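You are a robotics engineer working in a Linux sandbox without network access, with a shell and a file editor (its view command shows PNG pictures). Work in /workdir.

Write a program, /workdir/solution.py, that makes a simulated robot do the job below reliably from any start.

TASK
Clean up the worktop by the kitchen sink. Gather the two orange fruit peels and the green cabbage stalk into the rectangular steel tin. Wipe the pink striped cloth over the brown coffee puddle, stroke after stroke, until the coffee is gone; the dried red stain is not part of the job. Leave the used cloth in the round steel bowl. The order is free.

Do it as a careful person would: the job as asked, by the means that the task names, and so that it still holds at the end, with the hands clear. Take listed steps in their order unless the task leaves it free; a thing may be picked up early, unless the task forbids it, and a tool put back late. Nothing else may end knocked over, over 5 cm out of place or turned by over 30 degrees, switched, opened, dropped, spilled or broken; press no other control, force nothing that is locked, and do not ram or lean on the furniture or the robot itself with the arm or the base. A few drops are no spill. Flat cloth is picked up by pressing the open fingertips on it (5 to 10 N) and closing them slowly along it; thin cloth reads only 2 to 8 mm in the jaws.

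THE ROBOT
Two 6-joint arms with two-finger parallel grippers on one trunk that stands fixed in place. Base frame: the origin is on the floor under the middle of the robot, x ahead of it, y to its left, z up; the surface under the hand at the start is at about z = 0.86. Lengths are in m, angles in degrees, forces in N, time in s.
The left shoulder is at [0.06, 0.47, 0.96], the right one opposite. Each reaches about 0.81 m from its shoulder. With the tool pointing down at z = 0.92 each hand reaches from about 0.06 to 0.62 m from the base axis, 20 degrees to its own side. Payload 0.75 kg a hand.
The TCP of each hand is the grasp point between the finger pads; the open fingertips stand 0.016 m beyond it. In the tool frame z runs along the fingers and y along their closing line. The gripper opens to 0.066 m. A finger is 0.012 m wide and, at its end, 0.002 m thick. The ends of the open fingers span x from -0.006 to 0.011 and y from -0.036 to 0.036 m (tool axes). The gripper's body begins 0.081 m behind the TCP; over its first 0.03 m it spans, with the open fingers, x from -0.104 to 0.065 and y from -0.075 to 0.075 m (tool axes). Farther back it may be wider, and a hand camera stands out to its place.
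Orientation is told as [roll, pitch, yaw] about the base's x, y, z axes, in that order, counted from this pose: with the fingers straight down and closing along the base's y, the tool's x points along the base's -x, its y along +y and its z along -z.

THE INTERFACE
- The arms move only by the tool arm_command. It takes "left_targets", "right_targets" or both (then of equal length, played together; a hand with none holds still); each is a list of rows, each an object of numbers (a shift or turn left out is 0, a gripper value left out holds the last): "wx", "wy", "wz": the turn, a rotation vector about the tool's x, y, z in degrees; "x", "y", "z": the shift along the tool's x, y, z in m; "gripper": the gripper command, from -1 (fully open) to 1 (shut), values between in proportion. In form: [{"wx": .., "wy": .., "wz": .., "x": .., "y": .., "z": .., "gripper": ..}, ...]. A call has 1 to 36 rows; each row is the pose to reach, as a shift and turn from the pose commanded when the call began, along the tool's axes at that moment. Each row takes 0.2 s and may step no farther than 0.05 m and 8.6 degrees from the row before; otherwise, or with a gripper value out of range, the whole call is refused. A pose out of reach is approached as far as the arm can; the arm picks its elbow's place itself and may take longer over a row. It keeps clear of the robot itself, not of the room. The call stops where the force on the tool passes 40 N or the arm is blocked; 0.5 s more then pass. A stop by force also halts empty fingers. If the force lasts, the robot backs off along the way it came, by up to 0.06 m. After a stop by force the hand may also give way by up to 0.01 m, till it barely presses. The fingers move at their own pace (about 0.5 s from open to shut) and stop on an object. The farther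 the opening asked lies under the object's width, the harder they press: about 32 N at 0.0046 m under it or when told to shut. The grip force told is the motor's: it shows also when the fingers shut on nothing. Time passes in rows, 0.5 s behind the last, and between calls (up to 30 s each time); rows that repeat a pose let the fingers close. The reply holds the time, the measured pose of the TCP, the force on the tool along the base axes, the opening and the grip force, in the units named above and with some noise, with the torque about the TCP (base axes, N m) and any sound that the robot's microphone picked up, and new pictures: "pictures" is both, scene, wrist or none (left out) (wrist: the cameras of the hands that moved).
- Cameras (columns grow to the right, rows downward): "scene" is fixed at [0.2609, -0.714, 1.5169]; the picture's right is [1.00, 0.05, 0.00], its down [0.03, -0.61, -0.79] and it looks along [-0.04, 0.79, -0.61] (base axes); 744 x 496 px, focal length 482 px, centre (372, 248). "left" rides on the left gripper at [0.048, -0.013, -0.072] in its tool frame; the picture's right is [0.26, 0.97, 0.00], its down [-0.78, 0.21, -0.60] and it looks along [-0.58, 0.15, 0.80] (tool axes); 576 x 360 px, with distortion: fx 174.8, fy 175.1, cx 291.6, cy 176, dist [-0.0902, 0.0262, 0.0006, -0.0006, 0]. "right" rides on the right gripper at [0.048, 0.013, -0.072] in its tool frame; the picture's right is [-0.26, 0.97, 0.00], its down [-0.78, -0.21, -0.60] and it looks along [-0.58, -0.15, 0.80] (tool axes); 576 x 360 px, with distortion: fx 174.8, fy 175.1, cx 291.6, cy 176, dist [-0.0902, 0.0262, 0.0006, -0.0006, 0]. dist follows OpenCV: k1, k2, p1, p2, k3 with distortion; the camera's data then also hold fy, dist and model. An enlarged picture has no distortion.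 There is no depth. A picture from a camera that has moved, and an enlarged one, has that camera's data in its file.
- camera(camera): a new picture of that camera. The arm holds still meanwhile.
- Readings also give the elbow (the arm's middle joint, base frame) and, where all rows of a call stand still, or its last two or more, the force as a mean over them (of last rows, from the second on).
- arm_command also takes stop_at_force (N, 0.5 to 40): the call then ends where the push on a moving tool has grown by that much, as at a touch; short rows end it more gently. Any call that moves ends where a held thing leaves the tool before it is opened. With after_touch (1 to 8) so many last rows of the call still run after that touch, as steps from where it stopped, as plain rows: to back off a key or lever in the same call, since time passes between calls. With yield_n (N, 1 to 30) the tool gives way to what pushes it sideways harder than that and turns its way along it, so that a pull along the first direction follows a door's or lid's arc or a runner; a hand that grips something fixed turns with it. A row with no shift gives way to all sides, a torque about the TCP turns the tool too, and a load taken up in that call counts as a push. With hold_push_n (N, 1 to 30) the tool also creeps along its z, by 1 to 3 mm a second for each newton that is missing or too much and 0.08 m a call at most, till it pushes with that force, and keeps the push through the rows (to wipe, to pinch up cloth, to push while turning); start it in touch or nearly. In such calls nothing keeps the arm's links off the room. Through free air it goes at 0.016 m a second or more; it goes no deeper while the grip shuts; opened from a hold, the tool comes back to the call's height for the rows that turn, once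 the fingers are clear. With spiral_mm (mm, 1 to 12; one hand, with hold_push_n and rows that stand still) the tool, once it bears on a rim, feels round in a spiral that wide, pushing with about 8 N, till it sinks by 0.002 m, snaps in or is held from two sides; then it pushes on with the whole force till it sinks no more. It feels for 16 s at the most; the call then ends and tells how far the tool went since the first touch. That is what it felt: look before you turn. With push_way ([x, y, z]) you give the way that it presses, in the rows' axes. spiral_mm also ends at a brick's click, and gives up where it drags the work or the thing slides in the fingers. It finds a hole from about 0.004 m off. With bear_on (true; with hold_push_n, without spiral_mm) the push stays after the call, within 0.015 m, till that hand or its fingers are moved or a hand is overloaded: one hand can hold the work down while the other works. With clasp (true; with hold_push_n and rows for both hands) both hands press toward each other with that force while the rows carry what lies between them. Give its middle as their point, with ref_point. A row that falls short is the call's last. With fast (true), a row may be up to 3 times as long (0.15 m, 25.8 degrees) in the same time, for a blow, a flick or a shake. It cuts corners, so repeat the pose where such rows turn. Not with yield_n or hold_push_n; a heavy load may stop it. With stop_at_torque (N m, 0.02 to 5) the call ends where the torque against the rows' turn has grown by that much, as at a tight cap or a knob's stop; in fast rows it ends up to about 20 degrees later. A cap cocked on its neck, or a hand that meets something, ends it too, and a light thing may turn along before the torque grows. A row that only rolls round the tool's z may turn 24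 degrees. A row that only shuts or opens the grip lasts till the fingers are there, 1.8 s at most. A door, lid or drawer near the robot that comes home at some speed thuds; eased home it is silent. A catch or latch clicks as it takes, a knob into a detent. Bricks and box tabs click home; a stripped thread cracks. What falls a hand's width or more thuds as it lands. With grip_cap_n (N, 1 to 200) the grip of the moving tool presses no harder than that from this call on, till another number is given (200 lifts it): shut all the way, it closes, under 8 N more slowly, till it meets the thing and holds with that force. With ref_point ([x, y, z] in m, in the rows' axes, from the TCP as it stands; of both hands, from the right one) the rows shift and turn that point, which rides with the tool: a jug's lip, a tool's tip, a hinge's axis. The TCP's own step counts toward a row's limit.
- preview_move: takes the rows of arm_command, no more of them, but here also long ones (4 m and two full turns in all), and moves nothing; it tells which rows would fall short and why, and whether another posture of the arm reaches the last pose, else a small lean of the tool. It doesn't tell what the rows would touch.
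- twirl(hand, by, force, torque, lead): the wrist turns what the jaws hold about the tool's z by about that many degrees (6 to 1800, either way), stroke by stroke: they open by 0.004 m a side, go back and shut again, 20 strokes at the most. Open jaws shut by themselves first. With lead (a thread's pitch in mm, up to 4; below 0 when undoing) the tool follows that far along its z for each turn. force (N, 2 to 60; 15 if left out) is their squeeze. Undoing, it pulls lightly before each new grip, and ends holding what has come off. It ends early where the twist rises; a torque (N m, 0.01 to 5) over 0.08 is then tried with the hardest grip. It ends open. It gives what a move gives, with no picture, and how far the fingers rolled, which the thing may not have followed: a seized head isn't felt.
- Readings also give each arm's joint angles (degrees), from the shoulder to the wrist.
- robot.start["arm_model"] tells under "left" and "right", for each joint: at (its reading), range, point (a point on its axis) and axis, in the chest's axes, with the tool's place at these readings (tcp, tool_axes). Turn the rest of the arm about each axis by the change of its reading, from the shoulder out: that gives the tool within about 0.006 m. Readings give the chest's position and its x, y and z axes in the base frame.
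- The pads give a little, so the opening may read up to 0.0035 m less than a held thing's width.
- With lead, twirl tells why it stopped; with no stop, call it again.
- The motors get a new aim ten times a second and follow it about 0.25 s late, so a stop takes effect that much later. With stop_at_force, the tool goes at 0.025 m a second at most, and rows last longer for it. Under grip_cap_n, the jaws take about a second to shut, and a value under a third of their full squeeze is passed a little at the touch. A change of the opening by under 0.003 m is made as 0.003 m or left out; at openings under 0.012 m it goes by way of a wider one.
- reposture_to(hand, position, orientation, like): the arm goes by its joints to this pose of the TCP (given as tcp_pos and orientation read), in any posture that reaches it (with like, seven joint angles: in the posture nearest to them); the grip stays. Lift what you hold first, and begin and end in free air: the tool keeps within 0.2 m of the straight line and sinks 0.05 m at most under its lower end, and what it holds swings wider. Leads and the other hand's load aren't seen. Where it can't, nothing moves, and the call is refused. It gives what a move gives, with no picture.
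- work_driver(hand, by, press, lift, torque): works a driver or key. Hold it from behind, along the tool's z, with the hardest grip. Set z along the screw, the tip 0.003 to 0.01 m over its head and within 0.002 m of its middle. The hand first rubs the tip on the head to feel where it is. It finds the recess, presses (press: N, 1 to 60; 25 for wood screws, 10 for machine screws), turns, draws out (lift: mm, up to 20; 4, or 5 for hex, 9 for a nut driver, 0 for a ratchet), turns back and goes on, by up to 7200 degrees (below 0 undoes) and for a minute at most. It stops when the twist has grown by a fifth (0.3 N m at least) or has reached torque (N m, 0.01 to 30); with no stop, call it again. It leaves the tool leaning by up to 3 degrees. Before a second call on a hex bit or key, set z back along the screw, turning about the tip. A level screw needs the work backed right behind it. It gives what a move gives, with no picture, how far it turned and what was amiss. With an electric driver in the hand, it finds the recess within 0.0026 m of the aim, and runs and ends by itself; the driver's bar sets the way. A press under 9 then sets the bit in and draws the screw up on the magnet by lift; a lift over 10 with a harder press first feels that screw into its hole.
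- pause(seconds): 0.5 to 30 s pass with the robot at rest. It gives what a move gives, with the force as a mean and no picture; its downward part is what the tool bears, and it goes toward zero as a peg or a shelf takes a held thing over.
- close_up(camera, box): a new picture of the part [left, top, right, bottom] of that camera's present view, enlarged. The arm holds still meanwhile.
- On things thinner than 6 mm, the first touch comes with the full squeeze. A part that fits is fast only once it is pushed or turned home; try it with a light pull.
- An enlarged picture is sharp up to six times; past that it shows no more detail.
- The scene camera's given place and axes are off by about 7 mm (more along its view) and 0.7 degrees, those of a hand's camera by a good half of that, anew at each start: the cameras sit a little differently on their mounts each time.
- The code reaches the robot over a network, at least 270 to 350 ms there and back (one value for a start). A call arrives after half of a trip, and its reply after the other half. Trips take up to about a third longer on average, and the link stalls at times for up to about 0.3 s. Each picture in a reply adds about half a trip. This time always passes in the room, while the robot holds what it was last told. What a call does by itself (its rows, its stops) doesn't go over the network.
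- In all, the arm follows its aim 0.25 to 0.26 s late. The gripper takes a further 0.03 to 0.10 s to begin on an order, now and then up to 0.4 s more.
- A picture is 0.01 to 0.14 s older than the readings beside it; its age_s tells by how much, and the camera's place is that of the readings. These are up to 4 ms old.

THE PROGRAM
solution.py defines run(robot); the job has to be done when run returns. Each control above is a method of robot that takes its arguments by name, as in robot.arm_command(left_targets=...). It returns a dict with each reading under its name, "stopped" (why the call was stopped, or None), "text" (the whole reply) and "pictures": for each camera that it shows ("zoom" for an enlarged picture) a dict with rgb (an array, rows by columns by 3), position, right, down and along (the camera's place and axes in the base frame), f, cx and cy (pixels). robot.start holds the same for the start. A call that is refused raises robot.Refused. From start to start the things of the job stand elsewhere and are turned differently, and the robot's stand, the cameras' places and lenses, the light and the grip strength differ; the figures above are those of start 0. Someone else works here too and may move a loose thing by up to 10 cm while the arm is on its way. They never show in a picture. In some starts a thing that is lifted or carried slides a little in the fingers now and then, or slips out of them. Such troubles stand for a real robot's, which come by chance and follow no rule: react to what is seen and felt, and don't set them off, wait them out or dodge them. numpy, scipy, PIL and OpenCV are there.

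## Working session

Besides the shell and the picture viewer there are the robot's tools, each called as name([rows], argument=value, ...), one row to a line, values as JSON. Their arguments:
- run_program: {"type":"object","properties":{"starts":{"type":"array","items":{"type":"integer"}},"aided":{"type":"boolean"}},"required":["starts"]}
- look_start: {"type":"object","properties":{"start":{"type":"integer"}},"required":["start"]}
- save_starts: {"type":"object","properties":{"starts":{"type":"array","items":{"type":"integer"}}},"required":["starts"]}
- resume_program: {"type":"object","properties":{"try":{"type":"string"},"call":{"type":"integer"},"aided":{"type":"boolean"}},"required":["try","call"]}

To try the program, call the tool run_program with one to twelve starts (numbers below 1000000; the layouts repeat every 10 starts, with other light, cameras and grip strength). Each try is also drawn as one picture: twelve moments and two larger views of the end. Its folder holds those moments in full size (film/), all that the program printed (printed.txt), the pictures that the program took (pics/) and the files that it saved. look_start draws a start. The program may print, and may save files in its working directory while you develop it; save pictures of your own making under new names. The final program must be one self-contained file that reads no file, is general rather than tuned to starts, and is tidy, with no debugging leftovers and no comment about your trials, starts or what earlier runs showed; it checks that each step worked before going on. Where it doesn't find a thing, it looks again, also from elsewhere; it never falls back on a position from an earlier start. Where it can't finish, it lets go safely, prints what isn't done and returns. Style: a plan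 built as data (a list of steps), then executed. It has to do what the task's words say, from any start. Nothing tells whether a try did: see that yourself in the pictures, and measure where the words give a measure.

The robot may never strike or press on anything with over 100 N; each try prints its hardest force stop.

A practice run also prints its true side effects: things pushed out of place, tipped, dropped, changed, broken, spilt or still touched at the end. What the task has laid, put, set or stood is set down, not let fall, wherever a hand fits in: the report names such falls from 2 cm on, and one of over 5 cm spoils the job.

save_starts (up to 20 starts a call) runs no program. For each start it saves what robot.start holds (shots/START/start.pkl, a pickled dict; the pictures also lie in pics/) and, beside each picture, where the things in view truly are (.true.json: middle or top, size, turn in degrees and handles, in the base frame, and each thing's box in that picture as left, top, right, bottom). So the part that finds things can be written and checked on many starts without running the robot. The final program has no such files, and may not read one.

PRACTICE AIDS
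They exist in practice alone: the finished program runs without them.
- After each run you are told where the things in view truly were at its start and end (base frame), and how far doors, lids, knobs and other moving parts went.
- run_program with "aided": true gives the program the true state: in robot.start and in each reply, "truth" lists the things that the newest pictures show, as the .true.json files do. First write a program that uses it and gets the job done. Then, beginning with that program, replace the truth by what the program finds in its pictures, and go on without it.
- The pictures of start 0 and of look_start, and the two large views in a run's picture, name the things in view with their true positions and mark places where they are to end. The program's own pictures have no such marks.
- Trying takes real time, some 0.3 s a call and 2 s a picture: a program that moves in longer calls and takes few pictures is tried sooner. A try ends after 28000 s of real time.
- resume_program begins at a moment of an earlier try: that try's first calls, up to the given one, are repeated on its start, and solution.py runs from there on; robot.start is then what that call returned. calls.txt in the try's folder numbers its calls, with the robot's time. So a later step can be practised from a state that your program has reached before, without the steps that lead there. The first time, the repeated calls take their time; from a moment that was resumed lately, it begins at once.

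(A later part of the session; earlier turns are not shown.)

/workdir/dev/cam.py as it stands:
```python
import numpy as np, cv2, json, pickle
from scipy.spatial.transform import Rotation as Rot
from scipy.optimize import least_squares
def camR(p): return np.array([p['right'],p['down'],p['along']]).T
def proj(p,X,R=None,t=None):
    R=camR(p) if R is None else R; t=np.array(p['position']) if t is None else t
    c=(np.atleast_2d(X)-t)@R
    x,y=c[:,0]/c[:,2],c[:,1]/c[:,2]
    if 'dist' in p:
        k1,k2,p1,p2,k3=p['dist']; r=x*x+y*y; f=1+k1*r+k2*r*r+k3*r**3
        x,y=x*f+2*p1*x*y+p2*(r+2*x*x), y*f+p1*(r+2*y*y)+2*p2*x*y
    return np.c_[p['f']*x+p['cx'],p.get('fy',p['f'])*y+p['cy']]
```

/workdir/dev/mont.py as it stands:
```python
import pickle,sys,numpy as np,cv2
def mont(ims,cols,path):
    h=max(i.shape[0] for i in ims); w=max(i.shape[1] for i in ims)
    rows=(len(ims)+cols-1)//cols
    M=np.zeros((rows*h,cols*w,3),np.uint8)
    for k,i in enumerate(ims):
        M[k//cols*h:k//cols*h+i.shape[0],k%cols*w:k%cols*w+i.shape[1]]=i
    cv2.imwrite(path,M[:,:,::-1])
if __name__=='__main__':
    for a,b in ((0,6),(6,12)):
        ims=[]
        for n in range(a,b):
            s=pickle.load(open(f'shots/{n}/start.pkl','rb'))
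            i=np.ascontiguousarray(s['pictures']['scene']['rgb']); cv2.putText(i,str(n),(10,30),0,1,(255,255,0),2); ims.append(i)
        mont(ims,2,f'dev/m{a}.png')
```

```bash
cd /workdir
python3 - <<'E'
import sys; sys.path.insert(0,'dev')
from mont import *
ims=[]
for n in (20,23,25,27):
    L=pickle.load(open(f'runs/006_start{n}/log.pkl','rb'))
    P=[p['rgb'] for t,o in L[1:] for p in o['pictures'].values()]
    ims+=[P[2],P[3],P[5]]
mont(ims,3,'dev/z.png')
E
```

```text
(no output)
```

View /workdir/dev/z.png

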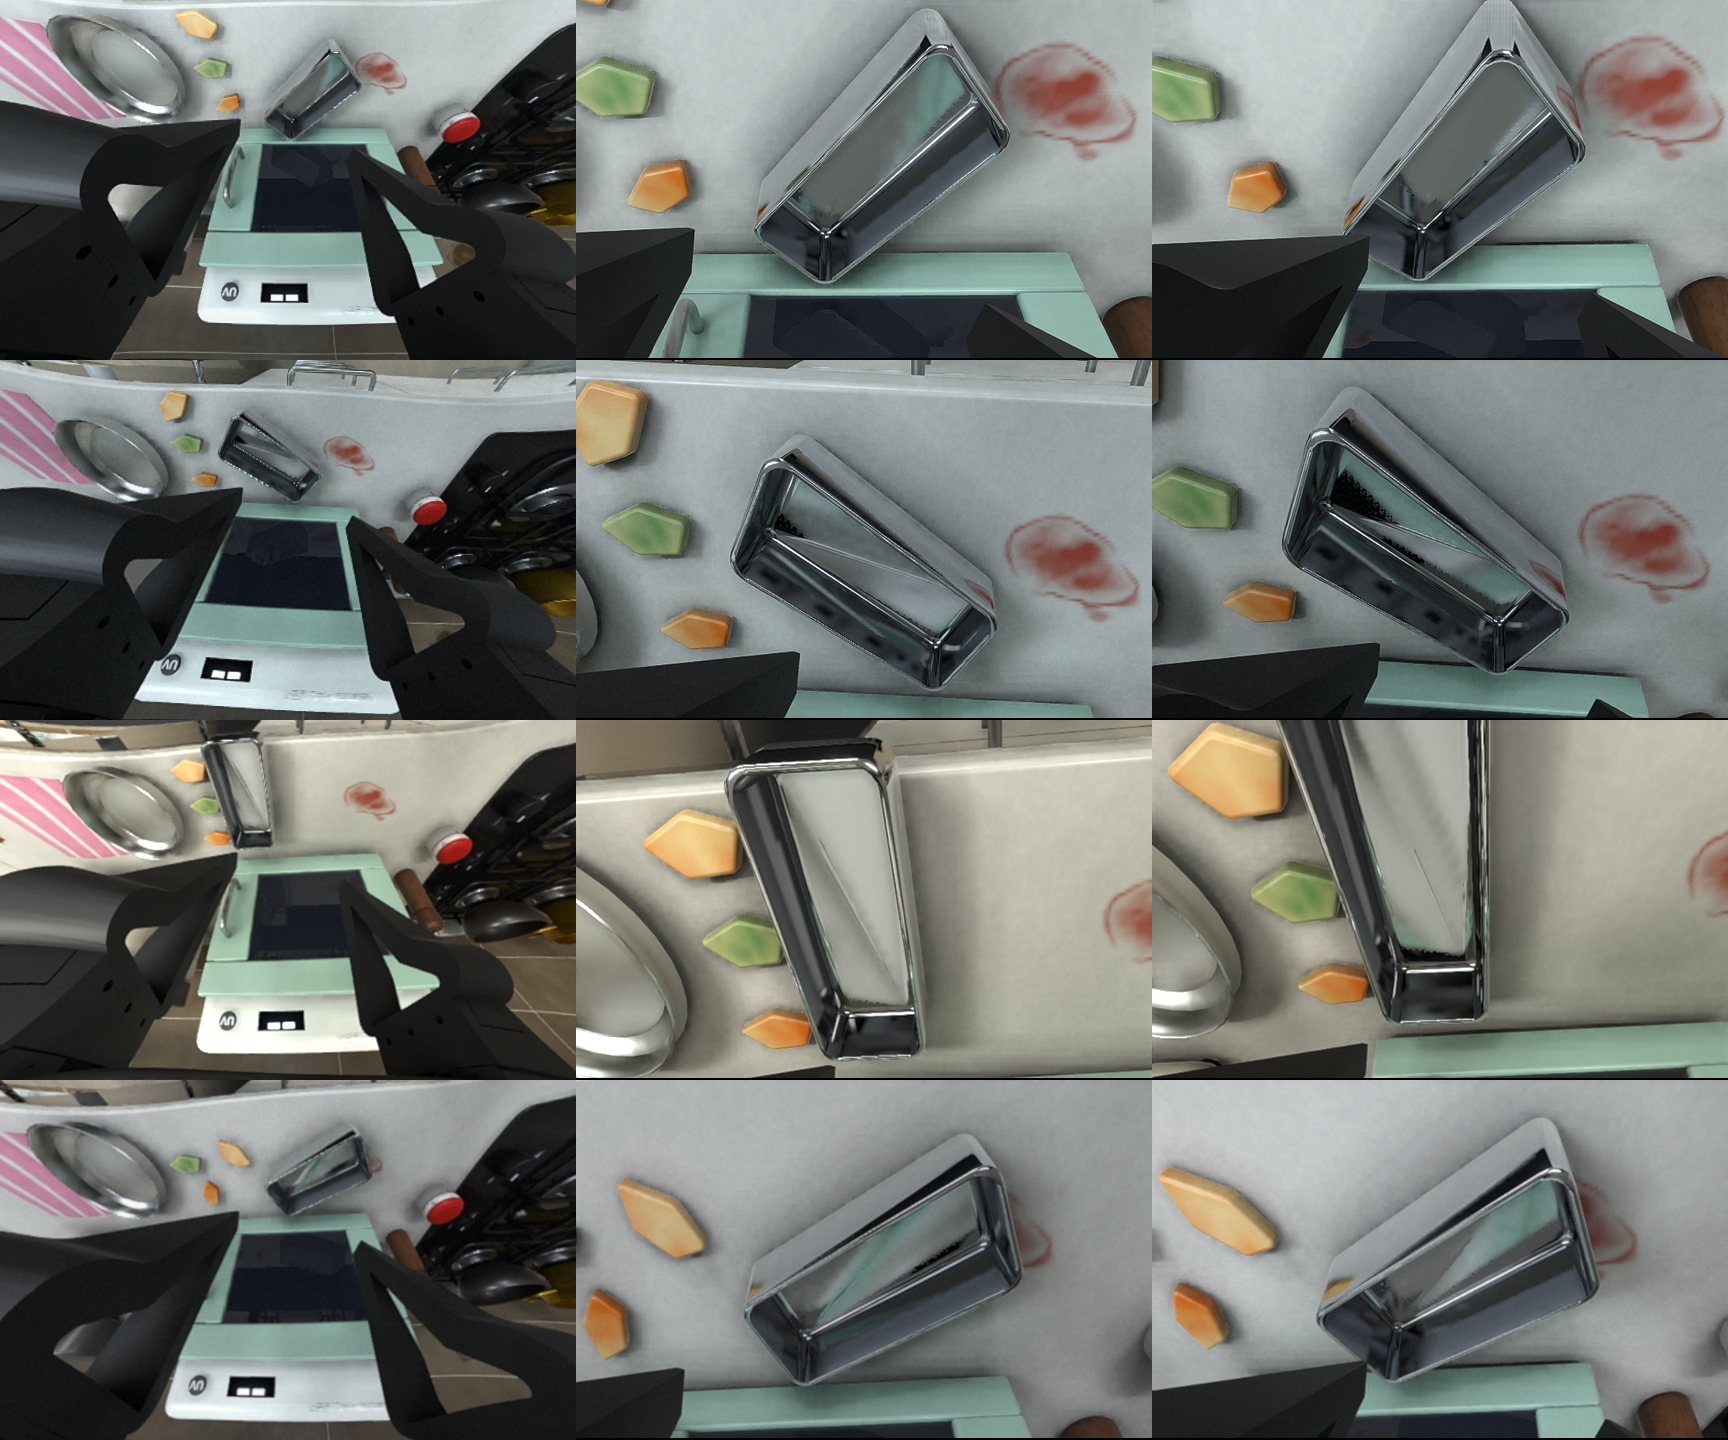

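```bash
cd /workdir; mkdir -p src; cat > src/10_geometry.py <<'E'
"""Cleans the worktop: scraps into the tin, coffee wiped up, cloth into the bowl.

The left hand gathers the scraps and the right hand works the cloth. Each hand finds its
things with its own camera, just before it acts, and checks what came of each act.
"""
from dataclasses import dataclass, field
from itertools import product

import cv2
import numpy as np
from scipy.ndimage import map_coordinates
from scipy.optimize import minimize
from scipy.spatial.transform import Rotation

# Sizes of the things and of the hand, in metres.
TOP = 0.86                                   # nominal height of the worktop
SCRAP = np.array([0.058, 0.031, 0.014])      # length, width, height
TIN = np.array([0.160, 0.075, 0.060])
BOWL_RADIUS, BOWL_HEIGHT = 0.078, 0.041
CLOTH_SIDE = 0.15
TIP = 0.016                                  # from the TCP to the fingertips
OPEN = 0.066

UP = np.array([0.0, 0.0, 1.0])
FINGERS_DOWN = np.diag([-1.0, 1.0, -1.0])


# ---------------------------------------------------------------- geometry

def turn(axes, angles):
    return Rotation.from_euler(axes, angles, degrees=True).as_matrix()


def hand_turn(yaw, lean=0.0, roll=0.0):
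    """Tool axes for a yaw, a lean about the closing line and a roll across it (degrees)."""
    return turn('ZYX', [yaw, lean, roll]) @ FINGERS_DOWN


def heading(angle):
    return np.array([np.cos(np.radians(angle)), np.sin(np.radians(angle))])


def wrap(angle, period=360.0):
    return (angle + period / 2) % period - period / 2


def at(xy, z):
    return np.array([xy[0], xy[1], z])


def norm(v):
    return float(np.linalg.norm(v))


E
cat > src/20_view.py <<'E'
# ---------------------------------------------------------------- pictures

@dataclass
class Map:
    """A picture laid onto a level plane: rows run along x, columns along y."""
    rgb: np.ndarray
    seen: np.ndarray
    corner: np.ndarray
    step: float

    def to_xy(self, cells):
        return self.corner + np.asarray(cells) * self.step

    def to_cells(self, xy):
        return (np.asarray(xy) - self.corner) / self.step

    def grid(self):
        return self.to_xy(np.moveaxis(np.indices(self.seen.shape), 0, -1))


class View:
    """A hand camera's picture, with the camera's corrected place and the fingers masked."""

    def __init__(self, picture, tcp, tool, correction, gap):
        self.picture = picture
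        self.rgb = picture['rgb']
        self.tcp = tcp
        self.tool = correction @ tool
        self.axes = correction @ np.array([picture[k] for k in ('right', 'down', 'along')]).T
        self.eye = tcp + correction @ (picture['position'] - tcp)
        self.white = np.array([160.0, 160.0, 160.0])
        self.clear = self._past_fingers(gap)

    def project(self, points):
        """Pixels of points in the base frame; those behind the lens land far outside."""
        c = (np.asarray(points) - self.eye) @ self.axes
        depth = np.maximum(c[..., 2], 1e-3)
        x, y = np.clip(c[..., 0] / depth, -4, 4), np.clip(c[..., 1] / depth, -4, 4)
        k1, k2, p1, p2, k3 = self.picture.get('dist', np.zeros(5))
        r = x * x + y * y
        radial = 1 + r * (k1 + r * (k2 + r * k3))
        u = x * radial + 2 * p1 * x * y + p2 * (r + 2 * x * x)
        v = y * radial + p1 * (r + 2 * y * y) + 2 * p2 * x * y
        p = self.picture
        return np.stack([p['f'] * u + p['cx'], p.get('fy', p['f']) * v + p['cy']], -1)

    def _past_fingers(self, gap):
        """The pixels that the fingers leave free: all but the dark ones near their outline."""
        near = np.zeros(self.rgb.shape[:2], np.uint8)
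        for side in (-1, 1):
            outline = finger_points(gap, side, margin=0.005)
            pixels = self.project(self.tcp + outline @ self.tool.T).clip(-3000, 3000)
            cv2.fillConvexPoly(near, cv2.convexHull(pixels.astype(np.int32)), 1)
        dark = cv2.blur(self.rgb.max(2), (3, 3)) < 75
        fingers = cv2.morphologyEx((dark & (near > 0)).astype(np.uint8), cv2.MORPH_CLOSE, np.ones((9, 9)))
        return cv2.dilate(fingers, np.ones((5, 5))) == 0

    def map(self, z, low, high, step=0.001):
        low = np.asarray(low, float)
        shape = np.ceil((np.asarray(high) - low) / step).astype(int)
        xy = low + np.moveaxis(np.indices(shape), 0, -1) * step
        pixels = self.project(np.dstack([xy, np.full(shape, z)])).clip(-9, 3000).astype(np.float32)
        rgb = cv2.remap(self.rgb.astype(np.float32), pixels, None, cv2.INTER_LINEAR,
                        borderMode=cv2.BORDER_REPLICATE)
        seen = cv2.remap(self.clear.astype(np.uint8), pixels, None, cv2.INTER_NEAREST) > 0
        return Map((rgb + 1) / self.white, seen, low, step)

    def balance(self, z, low, high):
        """Takes the bare worktop within these bounds as white."""
        top = self.map(z, low, high, 0.004)
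        rgb = top.rgb[top.seen] * self.white
        rgb = rgb[(rgb.min(1) > 0.7 * rgb.max(1)) & (rgb.min(1) > 50)]
        if len(rgb) > 50:
            rgb = rgb[rgb.sum(1) >= np.percentile(rgb.sum(1), 30)]
            self.white = np.median(rgb / rgb.mean(1, keepdims=True), 0) * np.median(rgb)


def finger_points(gap, side, margin=0.0):
    """Points along the edges of one finger, in the tool frame."""
    points = []
    for rise in np.linspace(-margin, 0.088, 12):
        part = np.clip(rise / 0.063, 0, 1)
        across = (-0.006 - 0.024 * part - margin, 0.011 + 0.016 * part + margin)
        outward = (0.006 * part - margin, 0.003 + 0.025 * part + margin)
        points += [(x, side * (gap / 2 + y), TIP - rise) for x in across for y in outward]
    return np.array(points)


def straight_edges(view):
    """The straight edges in a picture: the normals of their planes of sight, and their lengths."""
    p, scale = view.picture, 1.3
    height, width = view.rgb.shape[:2]
    lens = np.array([[p['f'], 0, p['cx']], [0, p.get('fy', p['f']), p['cy']], [0, 0, 1]])
    size = int(width * scale * 1.04), int(height * scale * 1.1)
    flat = np.array([[p['f'] * scale, 0, size[0] / 2], [0, p['f'] * scale, size[1] / 2], [0, 0, 1]])
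    lookup = cv2.initUndistortRectifyMap(lens, np.array(p['dist']), None, flat, size, cv2.CV_32FC1)
    grey = cv2.cvtColor(view.rgb, cv2.COLOR_RGB2GRAY)
    grey = cv2.GaussianBlur(cv2.remap(grey, *lookup, cv2.INTER_CUBIC, borderMode=cv2.BORDER_REPLICATE), (0, 0), 1.0)
    cloth = cv2.dilate(is_pink(cv2.blur(view.rgb, (3, 3)) / view.white).astype(np.uint8), np.ones((9, 9)))
    usable = cv2.remap((view.clear & (cloth == 0)).astype(np.uint8), *lookup, cv2.INTER_NEAREST)
    usable = cv2.erode(usable, np.ones((3, 3)), borderValue=0)
    found = cv2.createLineSegmentDetector(cv2.LSD_REFINE_STD, 1.0, 0.9).detect(
        (255 * (grey / 255.0) ** 0.7).astype(np.uint8))[0]
    ends = np.zeros((0, 2, 2)) if found is None else found.reshape(-1, 2, 2)
    length = np.linalg.norm(ends[:, 0] - ends[:, 1], axis=1)
    middle = np.clip(ends.mean(1), 0, np.array(size) - 1).astype(int)
    keep = (length > 18) & (usable[middle[:, 1], middle[:, 0]] > 0)
    rays = np.dstack([ends[keep], np.ones((keep.sum(), 2))]) @ np.linalg.inv(flat).T
    normals = np.cross(rays[:, 0], rays[:, 1])
    return normals / np.linalg.norm(normals, axis=1, keepdims=True) @ view.axes.T, length[keep]


def squaring_turn(view, spread):
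    """The small turn of the camera that sets the kitchen's edges square and upright.

    spread is the covariance of that turn beforehand. Gives the turn and its information matrix.
    """
    normals, length = straight_edges(view)
    prior = np.linalg.inv(spread)
    ticks = np.linspace(-3, 3, 17)
    trials = np.array(list(product(ticks, repeat=3))) @ np.linalg.cholesky(spread).T
    width = max(0.008, 0.3 * np.sqrt(np.linalg.eigvalsh(spread).max()))
    miss = np.abs(Rotation.from_rotvec(trials).as_matrix() @ normals.T).min(1)
    votes = np.exp(-(miss / width) ** 2) @ np.minimum(length, 120)
    best = trials[np.argmax(votes - 15 * np.einsum('ij,jk,ik->i', trials, prior, trials))]
    for slack in (2, 2, 2, 1, 1, 1, 1, 1, 1, 1):
        turned = Rotation.from_rotvec(best).apply(normals).reshape(-1, 3)
        axis = np.abs(turned).argmin(1)
        miss = turned[np.arange(len(turned)), axis]
        slope = np.cross(turned, np.eye(3)[axis])
        sigma = slack * (0.003 + 0.25 / length)
        weight = 1 / sigma ** 2 / (1 + (miss / (1.5 * sigma)) ** 2) ** 2
        information = (slope.T * weight) @ slope
        best = best - np.linalg.solve(information + prior, slope.T @ (weight * miss) + prior @ best)
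    return best, information


# ---------------------------------------------------------------- colours (worktop = white)

def is_pink(rgb):
    r, g, b = np.moveaxis(rgb, -1, 0)
    return (r > 1.2 * g) & (b > 1.02 * g) & (r > 0.3)


E
cat > dev/load.py <<'E'
import sys,glob,pickle,time; sys.path.insert(0,'/workdir/dev')
from mont import mont
exec(''.join(open(f).read() for f in sorted(glob.glob('/workdir/src/*.py'))))
def pics(run):
    L=pickle.load(open(f'/workdir/runs/{run}/log.pkl','rb'));last={}
    hand=None
    for t,o in L:
        last={**last,**o}
        for c,p in o['pictures'].items():
            if c=='scene': continue
            if c!='zoom': hand=c
            yield t,c,hand,p,last
def raw(p,o,h,D=np.eye(3)):
    return View(p,np.array(o[h+'_tcp_pos']),turn('xyz',o[h+'_orientation'])@FINGERS_DOWN,D,o[h+'_finger_gap'])
E
cat > /tmp/b.py <<'E'
exec(open('/workdir/dev/load.py').read())
np.set_printoptions(suppress=True,linewidth=200)
for n in range(20,30):
    out={'left':[],'right':[]}
    for t,c,h,p,o in pics(f'006_start{n}'):
        if c=='zoom': continue
        v=raw(p,o,h); v.balance(TOP,(0.25,-0.4),(0.42,0.4))
        w,I=squaring_turn(v,np.eye(3)*np.radians(2.5)**2)
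        q=o[h+'_joint angles'][0]*(1 if h=='left' else -1)
        out[h].append(str(np.degrees(turn('z',q)@w).round(1)))
    print(n,'L',*out['left'],'R',*out['right'])
E
python3 /tmp/b.py
```

```text
20 L [ 2.  -0.7  0.5] [ 2.1 -0.9  0.1] [ 2.8 -1.8  0. ] [ 2.3 -1.5 -0.6] R [-1.3  0.2  0.5] [-0.9  0.3  0.3] [-1.1  0.4  0.3] [-1.2  0.1  0.2]
21 L [-1.4  3.2  1.3] [2.5 0.8 1.4] [2.3 0.5 1.3] [2.4 0.2 0.8] R [ 2.1 -1.2 -1.6] [ 2.2 -1.3 -1.3] [ 2.2 -1.5 -1.3] [ 2.1 -1.7 -1.3]
22 L [-2.5  2.3  0.4] [-2.8  2.   1.1] [-2.8  2.2  0.9] [-2.4  1.5  1.4] R [ 0.3 -0.9 -4.2] [ 1.  -1.4 -3.8] [ 0.8 -1.6 -3.8] [ 0.8 -1.9 -3.8]
23 L [-2.7  1.7  1.8] [-2.5  0.8  2.4] [-3.3  1.1  2.2] [-3.1  0.9  3.4] R [2.6 1.4 0.5] [2.4 1.5 0.2] [ 2.5  1.6 -0.1] [ 2.5  1.4 -0.1]
24 L [ 4.8 -0.6 -2.6] [ 4.7  0.3 -2.6] [ 5.2 -0.1 -3. ] [ 5.3  0.3 -3.5] R [-1.4 -0.2  0.1] [-1.3 -0.1  0.2] [-1.3  0.   0.1] [-1.4 -0.2  0.1]
25 L [ 0.1  1.  -3.3] [ 0.5  1.6 -2.9] [ 0.9  1.4 -2.8] [ 1.3  1.9 -2. ] R [-1.7 -2.   1.6] [-1.9 -1.6  1.5] [-1.5 -1.4  1.7] [-1.3 -1.7  1.8]
26 L [-1.2  0.9 -1.8] [-1.6  1.4 -1.3] [-1.2  1.6 -1.4] [-1.1  1.7 -1. ] R [3.  1.  1.9] [2.8 1.6 1.8] [2.9 1.7 1.5] [3.  1.7 1.2]
27 L [ 0.  -0.3 -3.1] [-0.6  0.6 -2.4] [-0.2  0.8 -2.5] [-0.1  1.1 -2.2] R [-2.1  1.9 -2.1] [-1.3  1.8 -2.3] [-1.2  1.5 -2.5] [-1.9  1.4 -2.3]
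28 L [2.7 0.6 1.1] [ 2.8  0.3 -0.3] [2.4 0.4 0.7] [2.4 0.3 0.3] R [-0.   1.7 -0.8] [ 0.8  2.  -1.4] [ 0.4  1.3 -1.2] [ 0.1  1.1 -1.1]
29 L [-1.7 -1.9 -0.7] [-2.6 -0.5 -0.6] [-3.  -0.6 -0.5] [-2.8 -0.3  0.2] R [ 1.8 -0.9 -1.7] [ 2.1 -1.  -1.6] [ 2.1 -1.1 -1.6] [ 1.8 -1.2 -1.2]
```

```bash
cd /workdir; python3 - <<'E'
s=open('src/20_view.py').read()
a=s.index("    ticks = np.linspace(-3, 3, 17)"); b=s.index("# ---------------------------------------------------------------- colours")
s=s[:a]+'''
    def votes(turns, width):
        miss = np.abs(Rotation.from_rotvec(turns).as_matrix() @ normals.T).min(1)
        return np.exp(-(miss / width) ** 2) @ np.minimum(length, 120) - 15 * np.sum(turns @ prior * turns, 1)

    def refine(guess):
        for slack in (2, 2, 2, 1, 1, 1, 1, 1):
            turned = normals @ Rotation.from_rotvec(guess).as_matrix().T
            axis = np.abs(turned).argmin(1)
            miss = turned[np.arange(len(turned)), axis]
            slope = np.cross(turned, np.eye(3)[axis])
            sigma = slack * (0.003 + 0.25 / length)
            weight = 1 / sigma ** 2 / (1 + (miss / (1.5 * sigma)) ** 2) ** 2
            guess = guess - np.linalg.solve((slope.T * weight) @ slope + prior,
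                                            slope.T @ (weight * miss) + prior @ guess)
        return guess

    trials = np.array(list(product(np.linspace(-3, 3, 21), repeat=3))) * spread
    leading = trials[np.argsort(-votes(trials, max(0.008, 0.3 * spread)))[:40]]
    refined = np.array([refine(guess) for guess in leading])
    return refined[np.argmax(votes(refined, 0.009))]


'''+s[b:]
s=s.replace("prior = np.linalg.inv(spread)","prior = np.eye(3) / spread ** 2")
s=s.replace('''    """The small turn of the camera that sets the kitchen's edges square and upright.

    spread is the covariance of that turn beforehand. Gives the turn and its information matrix.
    """''','''    """The small turn (about spread radians) that sets the kitchen's edges square and upright."""''')
open('src/20_view.py','w').write(s)
E
cat >> dev/load.py <<'E'
def views(n):
    """corrected views of the survey set"""
    import os
    f=f'/workdir/dev/cache{n}.pkl'
    P=list(pics(f'006_start{n}'))
    if not os.path.exists(f):
        W={'left':[],'right':[]}
        for t,c,h,p,o in P:
            if c=='zoom': continue
            v=raw(p,o,h); v.balance(TOP,(0.25,-0.4),(0.42,0.4))
            q=o[h+'_joint angles'][0]*(1 if h=='left' else -1)
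            W[h].append(turn('z',q)@squaring_turn(v,np.radians(2.5)))
        print(n,*[np.degrees(w).round(1) for w in W['left']])
        pickle.dump(W,open(f,'wb'))
    W=pickle.load(open(f,'rb'));V=[]
    for t,c,h,p,o in P:
        q=o[h+'_joint angles'][0]*(1 if h=='left' else -1)
        v=raw(p,o,h,Rotation.from_rotvec(turn('z',-q)@np.median(W[h],0)).as_matrix()); v.balance(TOP,(0.25,-0.4),(0.42,0.4)); v.hand=h; v.kind=c
        V.append(v)
    T={}
    for t in P[0][4]['truth']: T.setdefault(t['name'],[]).append(t)
    return V,T
def u8(m,k=170): return np.ascontiguousarray((m.rgb*k*np.where(m.seen,1,0.5)[...,None]+np.where(m.seen,0,1)[...,None]*[0,0,60]).clip(0,255).astype(np.uint8))
def poly(im,m,pts,col=(255,0,0)): cv2.polylines(im,[(m.to_cells(pts)[:,::-1]*8).round().astype(np.int32)],True,col,1,cv2.LINE_AA,3)
def rect(c,a,l,w):
    u=heading(a);v=heading(a+90); return np.array([c[:2]+u*l/2*s+v*w/2*t for s,t in((1,1),(1,-1),(-1,-1),(-1,1))])
np.set_printoptions(suppress=True,linewidth=200)
E
cat > /tmp/b.py <<'E'
exec(open('/workdir/dev/load.py').read())
ims=[]
for n in range(20,30):
    V,T=views(n)
    t=T['steel loaf tin'][0];c=np.array(t['centre'][:2])
    for v in ([v for v in V if v.kind=='zoom'] if n in (21,22,24,26,28,29) else []):
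        m=v.map(0.92,c-0.1,c+0.1,0.0006);im=u8(m);poly(im,m,rect(c,t['yaw']+90,0.16,0.075));ims.append(im)
mont(ims,4,'dev/z.png')
E
python3 /tmp/b.py
```

```text
20 [ 2.  -0.7  0.5] [ 2.1 -0.9  0.1] [ 2.9 -1.8  0. ] [ 2.3 -1.5 -0.6]
21 [2.4 1.3 1.4] [2.6 0.8 1.4] [2.4 0.4 1.3] [2.4 0.1 0.8]
22 [-2.4  2.3  0.4] [-2.9  2.   1.1] [-2.6  2.   0.9] [-2.4  1.5  1.6]
23 [-2.7  1.7  1.8] [-2.4  0.8  2.4] [-3.2  1.   2.2] [-3.5  1.2  3.6]
24 [ 4.9 -0.7 -2.6] [ 4.7  0.3 -2.6] [ 5.1 -0.1 -2.9] [ 5.3  0.3 -3.5]
25 [-0.   1.  -3.3] [ 0.5  1.6 -2.9] [ 0.9  1.4 -2.8] [ 1.3  1.9 -2.1]
26 [-1.7  1.1 -1.8] [-0.4  1.1 -1.3] [-1.2  1.5 -1.4] [-1.   1.7 -1. ]
27 [-0.6  0.  -3.1] [-0.6  0.6 -2.4] [-0.1  0.7 -2.5] [-0.1  1.1 -2.2]
28 [2.7 0.6 1.1] [ 2.9  0.2 -0.3] [2.6 0.3 0.6] [2.4 0.3 0.3]
29 [-2.6 -1.2 -0.6] [-2.6 -0.5 -0.6] [-2.9 -0.6 -0.5] [-2.8 -0.3  0.2]
```

View /workdir/dev/z.png

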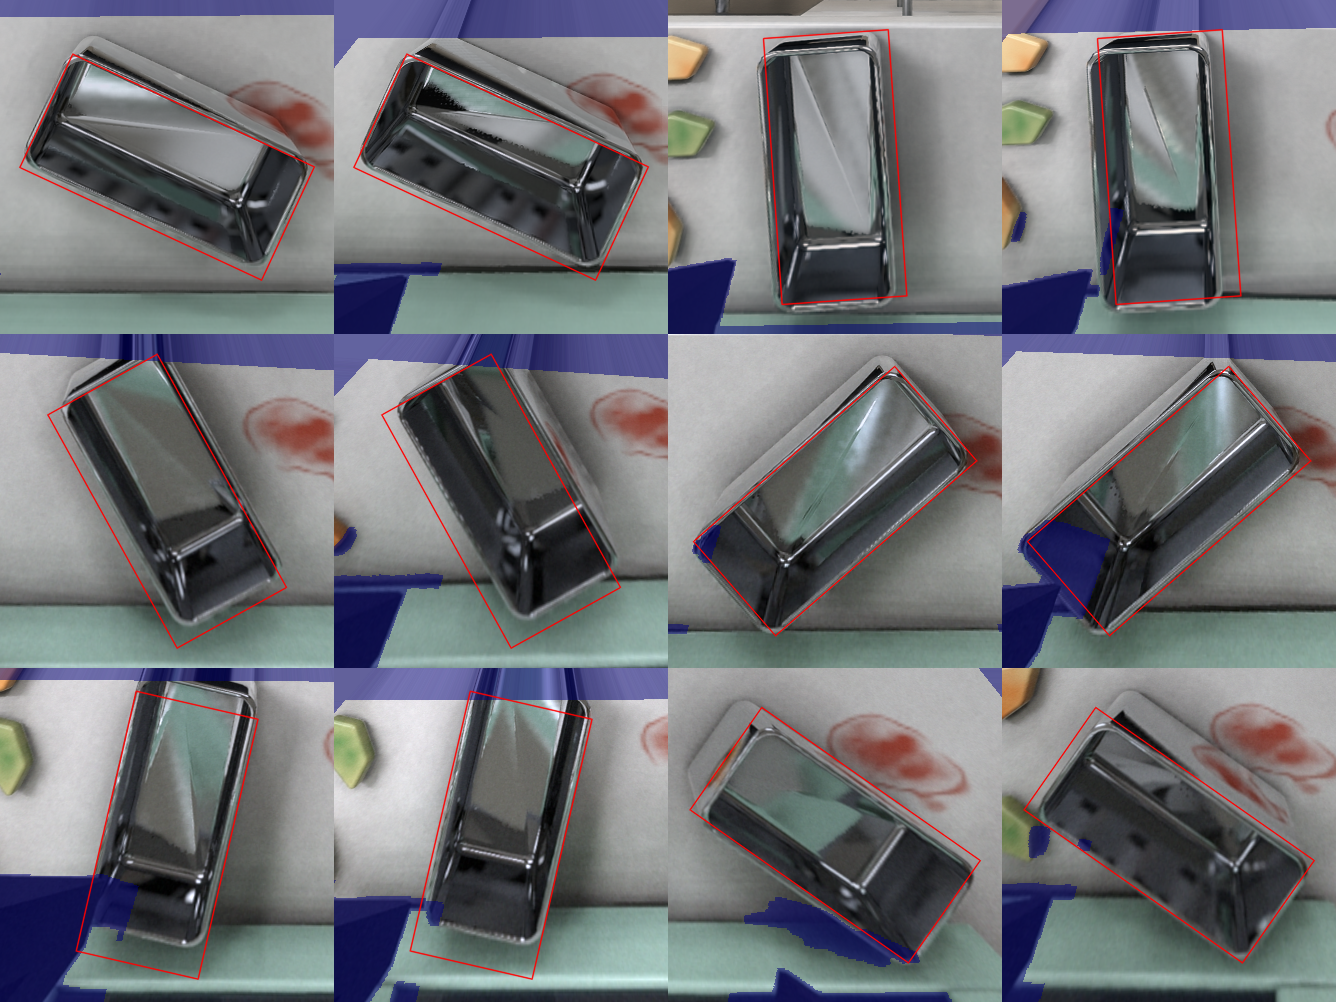

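```bash
cd /workdir; cat > /tmp/b.py <<'E'
exec(open('/workdir/dev/load.py').read())
ims=[]
for n in (25,22,23,29):
    V,T=views(n)
    v=[v for v in V if v.kind=='zoom'][0]
    for t in T['fruit peel']+T['cabbage stalk']:
        c=np.array(t['centre'][:2])
        m=v.map(0.874,c-0.045,c+0.045,0.0004);im=u8(m);poly(im,m,rect(c,t['yaw'],0.058,0.031));ims.append(im)
mont(ims,6,'dev/z.png')
for n in range(20,30):
    V,T=views(n)
    v=V[4]
    s=''
    for t in T['fruit peel']+T['cabbage stalk']:
        c=np.array(t['centre'][:2])
        m=v.map(0.867,c-0.025,c+0.025);rgb=m.rgb[m.seen];sat=1-rgb[:,2]/rgb.max(1);q=rgb[sat>0.6*np.percentile(sat,95)]
        s+=f" | {t['name'][:3]} {np.median(q,0).round(2)} b/g {np.percentile(q[:,2]/q[:,1],[10,90]).round(2)} g/r {np.percentile(q[:,1]/q[:,0],[10,90]).round(2)}"
    print(n,v.white.round(),s)
for n in range(20,30):
    V,T=views(n)
    c=np.array(T['dish cloth'][0]['centre'][:2]);s=''
    for name,v,p,z in(('cof',V[-2],c+[0,-0.172],.86),('cloth',V[-2],c+[0,0.0],.86),('door',V[4],c+[0.125,0.45],.86),('stain',V[4],c+[0.01,0.57],.86)):
        m=v.map(z,p-0.012,p+0.012);q=m.rgb.reshape(-1,3);s+=f' | {name} {np.median(q,0).round(2)}'
    print(n,V[-2].white.round(),s)
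E
python3 /tmp/b.py
```

```text
20 [174. 182. 182.]  | fru [1.36 1.14 0.83] b/g [0.7  0.78] g/r [0.79 0.87] | fru [1.14 0.77 0.43] b/g [0.45 0.68] g/r [0.6  0.77] | cab [0.84 0.94 0.66] b/g [0.66 0.77] g/r [1.05 1.22]
21 [196. 199. 187.]  | fru [1.29 1.08 0.78] b/g [0.68 0.76] g/r [0.78 0.88] | fru [1.12 0.74 0.41] b/g [0.45 0.68] g/r [0.6  0.77] | cab [0.78 0.87 0.6 ] b/g [0.66 0.76] g/r [1.01 1.21]
22 [174. 195. 204.]  | fru [1.33 1.12 0.82] b/g [0.71 0.79] g/r [0.8  0.89] | fru [1.17 0.78 0.44] b/g [0.51 0.7 ] g/r [0.61 0.78] | cab [0.82 0.93 0.66] b/g [0.67 0.77] g/r [1.06 1.22]
23 [153. 162. 164.]  | fru [1.3  1.06 0.76] b/g [0.68 0.76] g/r [0.77 0.86] | fru [1.08 0.71 0.4 ] b/g [0.45 0.68] g/r [0.59 0.76] | cab [0.76 0.87 0.6 ] b/g [0.65 0.75] g/r [1.06 1.24]
24 [151. 147. 135.]  | fru [1.32 1.1  0.79] b/g [0.68 0.77] g/r [0.79 0.87] | fru [1.08 0.73 0.42] b/g [0.48 0.69] g/r [0.62 0.78] | cab [0.83 0.93 0.64] b/g [0.64 0.75] g/r [1.05 1.22]
25 [188. 186. 171.]  | fru [1.35 1.12 0.8 ] b/g [0.68 0.77] g/r [0.78 0.9 ] | fru [1.2  0.81 0.44] b/g [0.47 0.69] g/r [0.6  0.77] | cab [0.8  0.91 0.62] b/g [0.64 0.76] g/r [1.06 1.22]
26 [164. 160. 147.]  | fru [1.27 1.05 0.74] b/g [0.65 0.76] g/r [0.76 0.87] | fru [1.12 0.72 0.36] b/g [0.38 0.64] g/r [0.55 0.74] | cab [0.75 0.86 0.56] b/g [0.62 0.73] g/r [1.06 1.23]
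27 [154. 157. 157.]  | fru [1.34 1.09 0.8 ] b/g [0.7  0.78] g/r [0.79 0.86] | fru [1.2  0.79 0.42] b/g [0.44 0.67] g/r [0.56 0.75] | cab [0.83 0.94 0.66] b/g [0.66 0.76] g/r [1.06 1.23]
28 [150. 148. 134.]  | fru [1.47 1.21 0.87] b/g [0.68 0.77] g/r [0.78 0.86] | fru [1.26 0.93 0.6 ] b/g [0.6 0.7] g/r [0.72 0.79] | cab [0.88 1.   0.68] b/g [0.64 0.75] g/r [1.02 1.21]
29 [177. 173. 164.]  | fru [1.26 1.05 0.75] b/g [0.68 0.78] g/r [0.79 0.87] | fru [1.1  0.74 0.44] b/g [0.5 0.7] g/r [0.63 0.8 ] | cab [0.7  0.78 0.53] b/g [0.62 0.74] g/r [1.06 1.25]
20 [190. 192. 193.]  | cof [0.58 0.39 0.22] | cloth [1.02 0.68 0.8 ] | door [0.2  0.21 0.24] | stain [0.48 0.5  0.51]
21 [224. 214. 203.]  | cof [0.65 0.45 0.25] | cloth [1.05 0.78 0.89] | door [0.73 0.87 0.82] | stain [0.81 0.83 0.85]
22 [193. 198. 200.]  | cof [0.61 0.42 0.24] | cloth [1.03 0.66 0.81] | door [0.52 0.6  0.58] | stain [0.99 0.91 0.9 ]
23 [146. 152. 153.]  | cof [0.6  0.39 0.22] | cloth [1.03 0.77 0.87] | door [0.59 0.71 0.68] | stain [0.89 0.84 0.84]
24 [199. 197. 186.]  | cof [0.56 0.34 0.14] | cloth [1.03 0.79 0.88] | door [0.77 0.93 0.88] | stain [0.7  0.7  0.69]
25 [168. 166. 155.]  | cof [0.63 0.43 0.26] | cloth [1.14 0.7  0.87] | door [0.73 0.88 0.83] | stain [0.97 0.91 0.91]
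26 [171. 168. 157.]  | cof [0.59 0.38 0.21] | cloth [1.01 0.75 0.84] | door [0.48 0.59 0.54] | stain [0.4  0.42 0.46]
27 [200. 205. 202.]  | cof [0.58 0.38 0.24] | cloth [1.08 0.77 0.88] | door [0.73 0.89 0.84] | stain [0.65 0.69 0.69]
28 [171. 170. 157.]  | cof [0.57 0.37 0.22] | cloth [1.08 0.76 0.88] | door [0.51 0.62 0.58] | stain [1.11 1.12 1.12]
29 [182. 175. 163.]  | cof [0.57 0.38 0.22] | cloth [1.03 0.66 0.8 ] | door [0.69 0.79 0.76] | stain [0.67 0.59 0.58]
```

View /workdir/dev/z.png

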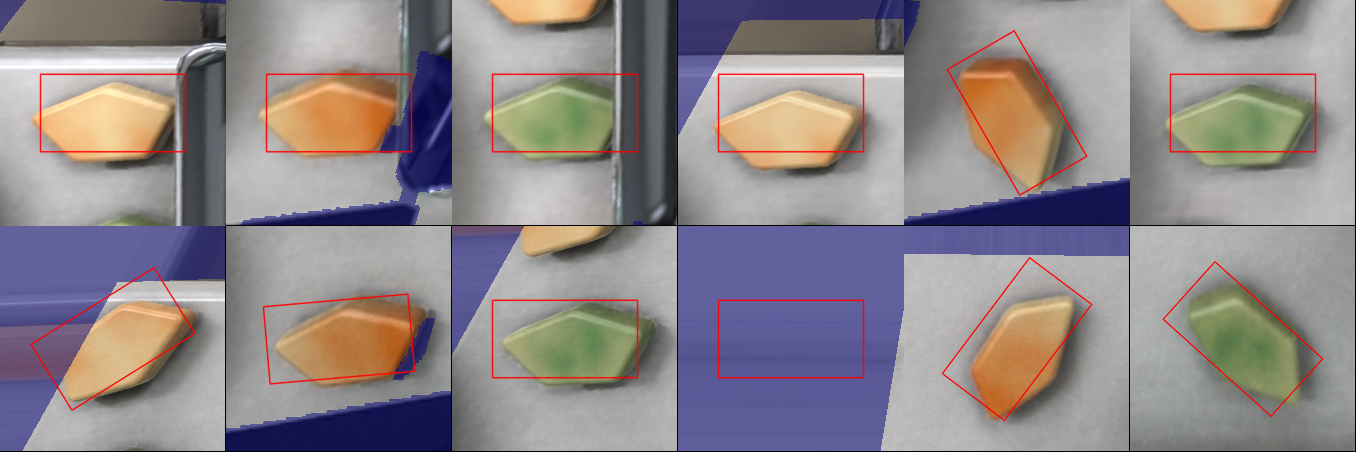

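```bash
cd /workdir; cat > src/15_kin.py <<'E'
class Chain:
    """The arm's joints, from the model that the robot gives at the start."""

    def __init__(self, model, chest, chest_axes):
        self.used = [k for k, axis in enumerate(model['axis']) if norm(axis) > 0.5]
        chest_axes = np.array(chest_axes).T
        self.rest = np.radians(model['at'])[self.used]
        self.range = np.radians(model['range'])[self.used]
        self.axes = np.array(model['axis'])[self.used] @ chest_axes.T
        self.points = np.array(model['point'])[self.used] @ chest_axes.T + chest
        self.tcp = chest_axes @ model['tcp'] + chest
        self.tool = chest_axes @ np.array(model['tool_axes']).T

    def forward(self, joints):
        """The TCP, the tool's axes and the Jacobian at these joint angles (radians)."""
        steps = Rotation.from_rotvec(self.axes * (joints - self.rest)[:, None]).as_matrix()
        turned, shift, axes, points = np.eye(3), np.zeros(3), [], []
        for step, axis, point in zip(steps, self.axes, self.points):
            axes.append(turned @ axis)
            points.append(turned @ point + shift)
            turned = turned @ step
            shift = points[-1] - turned @ point
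        tcp = turned @ self.tcp + shift
        return tcp, turned @ self.tool, np.vstack([np.cross(axes, tcp - np.array(points)).T, np.array(axes).T])

    def solve(self, position, tool, joints):
        """Joint angles for a pose, found from the given ones on; None if it is out of reach."""
        for _ in range(25):
            tcp, axes, jacobian = self.forward(joints)
            miss = np.r_[position - tcp, Rotation.from_matrix(tool @ axes.T).as_rotvec()]
            if norm(miss) < 1e-4:
                return joints
            step = jacobian.T @ np.linalg.solve(jacobian @ jacobian.T + 1e-5 * np.eye(6), miss)
            joints = joints + step * min(1.0, 0.4 / np.abs(step).max())
        return None


E
cat > /tmp/b.py <<'E'
exec(open('/workdir/dev/load.py').read())
for run,h in(('002_start9','left'),('006_start23','left'),('006_start24','right'),('006_start25','left')):
    L=pickle.load(open(f'/workdir/runs/{run}/log.pkl','rb'))
    s=L[0][1];C=Chain(s['arm_model'][h],s['chest position'],s['chest axes'])
    prev=s;cp=np.array(s[h+'_tcp_pos']);cR=FINGERS_DOWN.copy()
    print(run)
    for t,o in L[1:]:
        if h+'_tcp_pos' not in o: continue
        q=np.radians(o[h+'_joint angles'])[C.used];q0=np.radians(prev[h+'_joint angles'])[C.used]
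        if np.abs(q-q0).max()<0.01: continue
        tcp,R,J=C.forward(q)
        tau=J.T@np.r_[o[h+'_contact_force'],o[h+'_torque']]
        print(np.degrees(q-q0).round(1),'tau',tau.round(2),'fk',((tcp-o[h+'_tcp_pos'])*1000).round(1))
        prev=o
E
python3 /tmp/b.py
```

```text
002_start9
[14.1  0.   4.1 -0.1 -5.2 14.1] tau [-0.44 -1.61 -1.96 -0.18 -0.03 -0.01] fk [-0.  -0.2 -0. ]
[  0.3   1.3  14.9   0.  -15.8   0.2] tau [-0.78 -2.08 -2.3  -0.49 -0.04 -0.06] fk [-0.1 -0.6  0. ]
[  8.1  16.2 -19.7  -0.2   4.3   8.3] tau [-0.22  1.68  5.51 -0.01  2.97 -0.02] fk [ 0.1 -0.  -0.1]
[ 0.2  0.2 -0.7  0.1  0.7 45.1] tau [-0.13  2.05  4.08 -0.18  1.75 -0.02] fk [ 0.  -0.2 -0.2]
[ 0.   0.  -0.4  0.   0.1 45. ] tau [-0.43  2.33  3.35 -0.12  1.05 -0.01] fk [ 0.1  0.1 -0.1]
[  0.    0.   -0.1  -0.2  -0.2 -89.4] tau [-0.04  0.67 -1.36 -0.05 -1.58  0.02] fk [ 0.1 -0.1 -0.3]
[  0.   -0.4   0.7   0.2  -0.5 -45.4] tau [-0.48  0.13 -4.25 -0.06 -3.42  0.05] fk [-0.5 -0.4 -0.1]
[ -0.1  -0.2   0.    0.2   0.4 -45.4] tau [-0.03  2.05 -0.37 -0.1  -1.67  0.03] fk [ 0.  -0.2  0.3]
[-7.4  6.2 -9.8 15.7 13.9 82. ] tau [ 0.13 -1.91 -2.49  0.39 -0.55 -0.02] fk [ 0.  -0.1  0.4]
[ 11.8  -7.4  15.4 -34.1 -24.4  17.7] tau [ 0.63 -0.76 -5.52 -0.53 -3.37 -0.01] fk [-0.2 -0.3  0.3]
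[-3.8  1.3  1.1 17.   1.1 -8.9] tau [ 0.46 -2.21 -2.32  0.1  -0.89  0.01] fk [-0.3  0.1 -0.4]
006_start23
[ 10.4  -9.6  13.8 -14.2  -8.9  -6.5] tau [ 1.1  -0.55 -4.79  0.01 -3.37 -0.04] fk [ 0.1 -0.1  0.3]
[-26.5 -17.5  19.1   4.3  -8.8 -25.5] tau [ 0.69 -0.36 -4.62 -0.09 -2.84  0.06] fk [ 0.1 -0.   0. ]
[  4.6  -0.2  16.2  -9.8 -20.7  10.6] tau [ 0.34 -0.5  -3.09 -0.3  -1.6   0.01] fk [ 0.2 -0.2 -0.3]
[ -5.5 -24.9   5.7   8.7  23.7 -12. ] tau [ 0.45  0.9  -0.87  0.18 -1.53  0.04] fk [ 0.1 -0.1 -0.1]
006_start24
[-17.7 -51.   52.7  -9.6 -13.5 -34. ] tau [ 0.55 -0.36 -3.96  0.03 -1.76  0.02] fk [-0.1 -0.2 -0. ]
[  9.8  16.9 -13.1  -2.5  -2.5  10.3] tau [-0.8   1.08  4.66  0.18  2.82  0.  ] fk [ 0.3 -0.3  0.2]
[ 15.   33.4 -36.5  -1.8   6.7  13.2] tau [-0.97  2.36  6.04  0.29  3.92 -0.02] fk [ 0.2 -0.2  0.2]
006_start25
[ 10.7  -4.9   6.9 -14.1  -6.7  -6.3] tau [ 0.68 -0.53 -5.59 -0.3  -3.97  0.03] fk [-0.1  0.1  0.3]
[ -8.8 -29.4  30.3   0.9  -5.   -8.3] tau [ 0.5  -0.12 -4.42 -0.36 -2.29  0.04] fk [-0.1 -0.   0.2]
[  6.4   5.3  10.2 -10.8 -17.3  12.1] tau [-0.45 -1.93 -2.56 -0.77 -0.08 -0.01] fk [-0.3  0.  -0.2]
[-24.6 -17.2   0.9  13.3  16.8 -30.2] tau [ 0.34  1.89  2.34  0.54 -0.51  0.07] fk [ 0.2  0.1 -0.3]
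```

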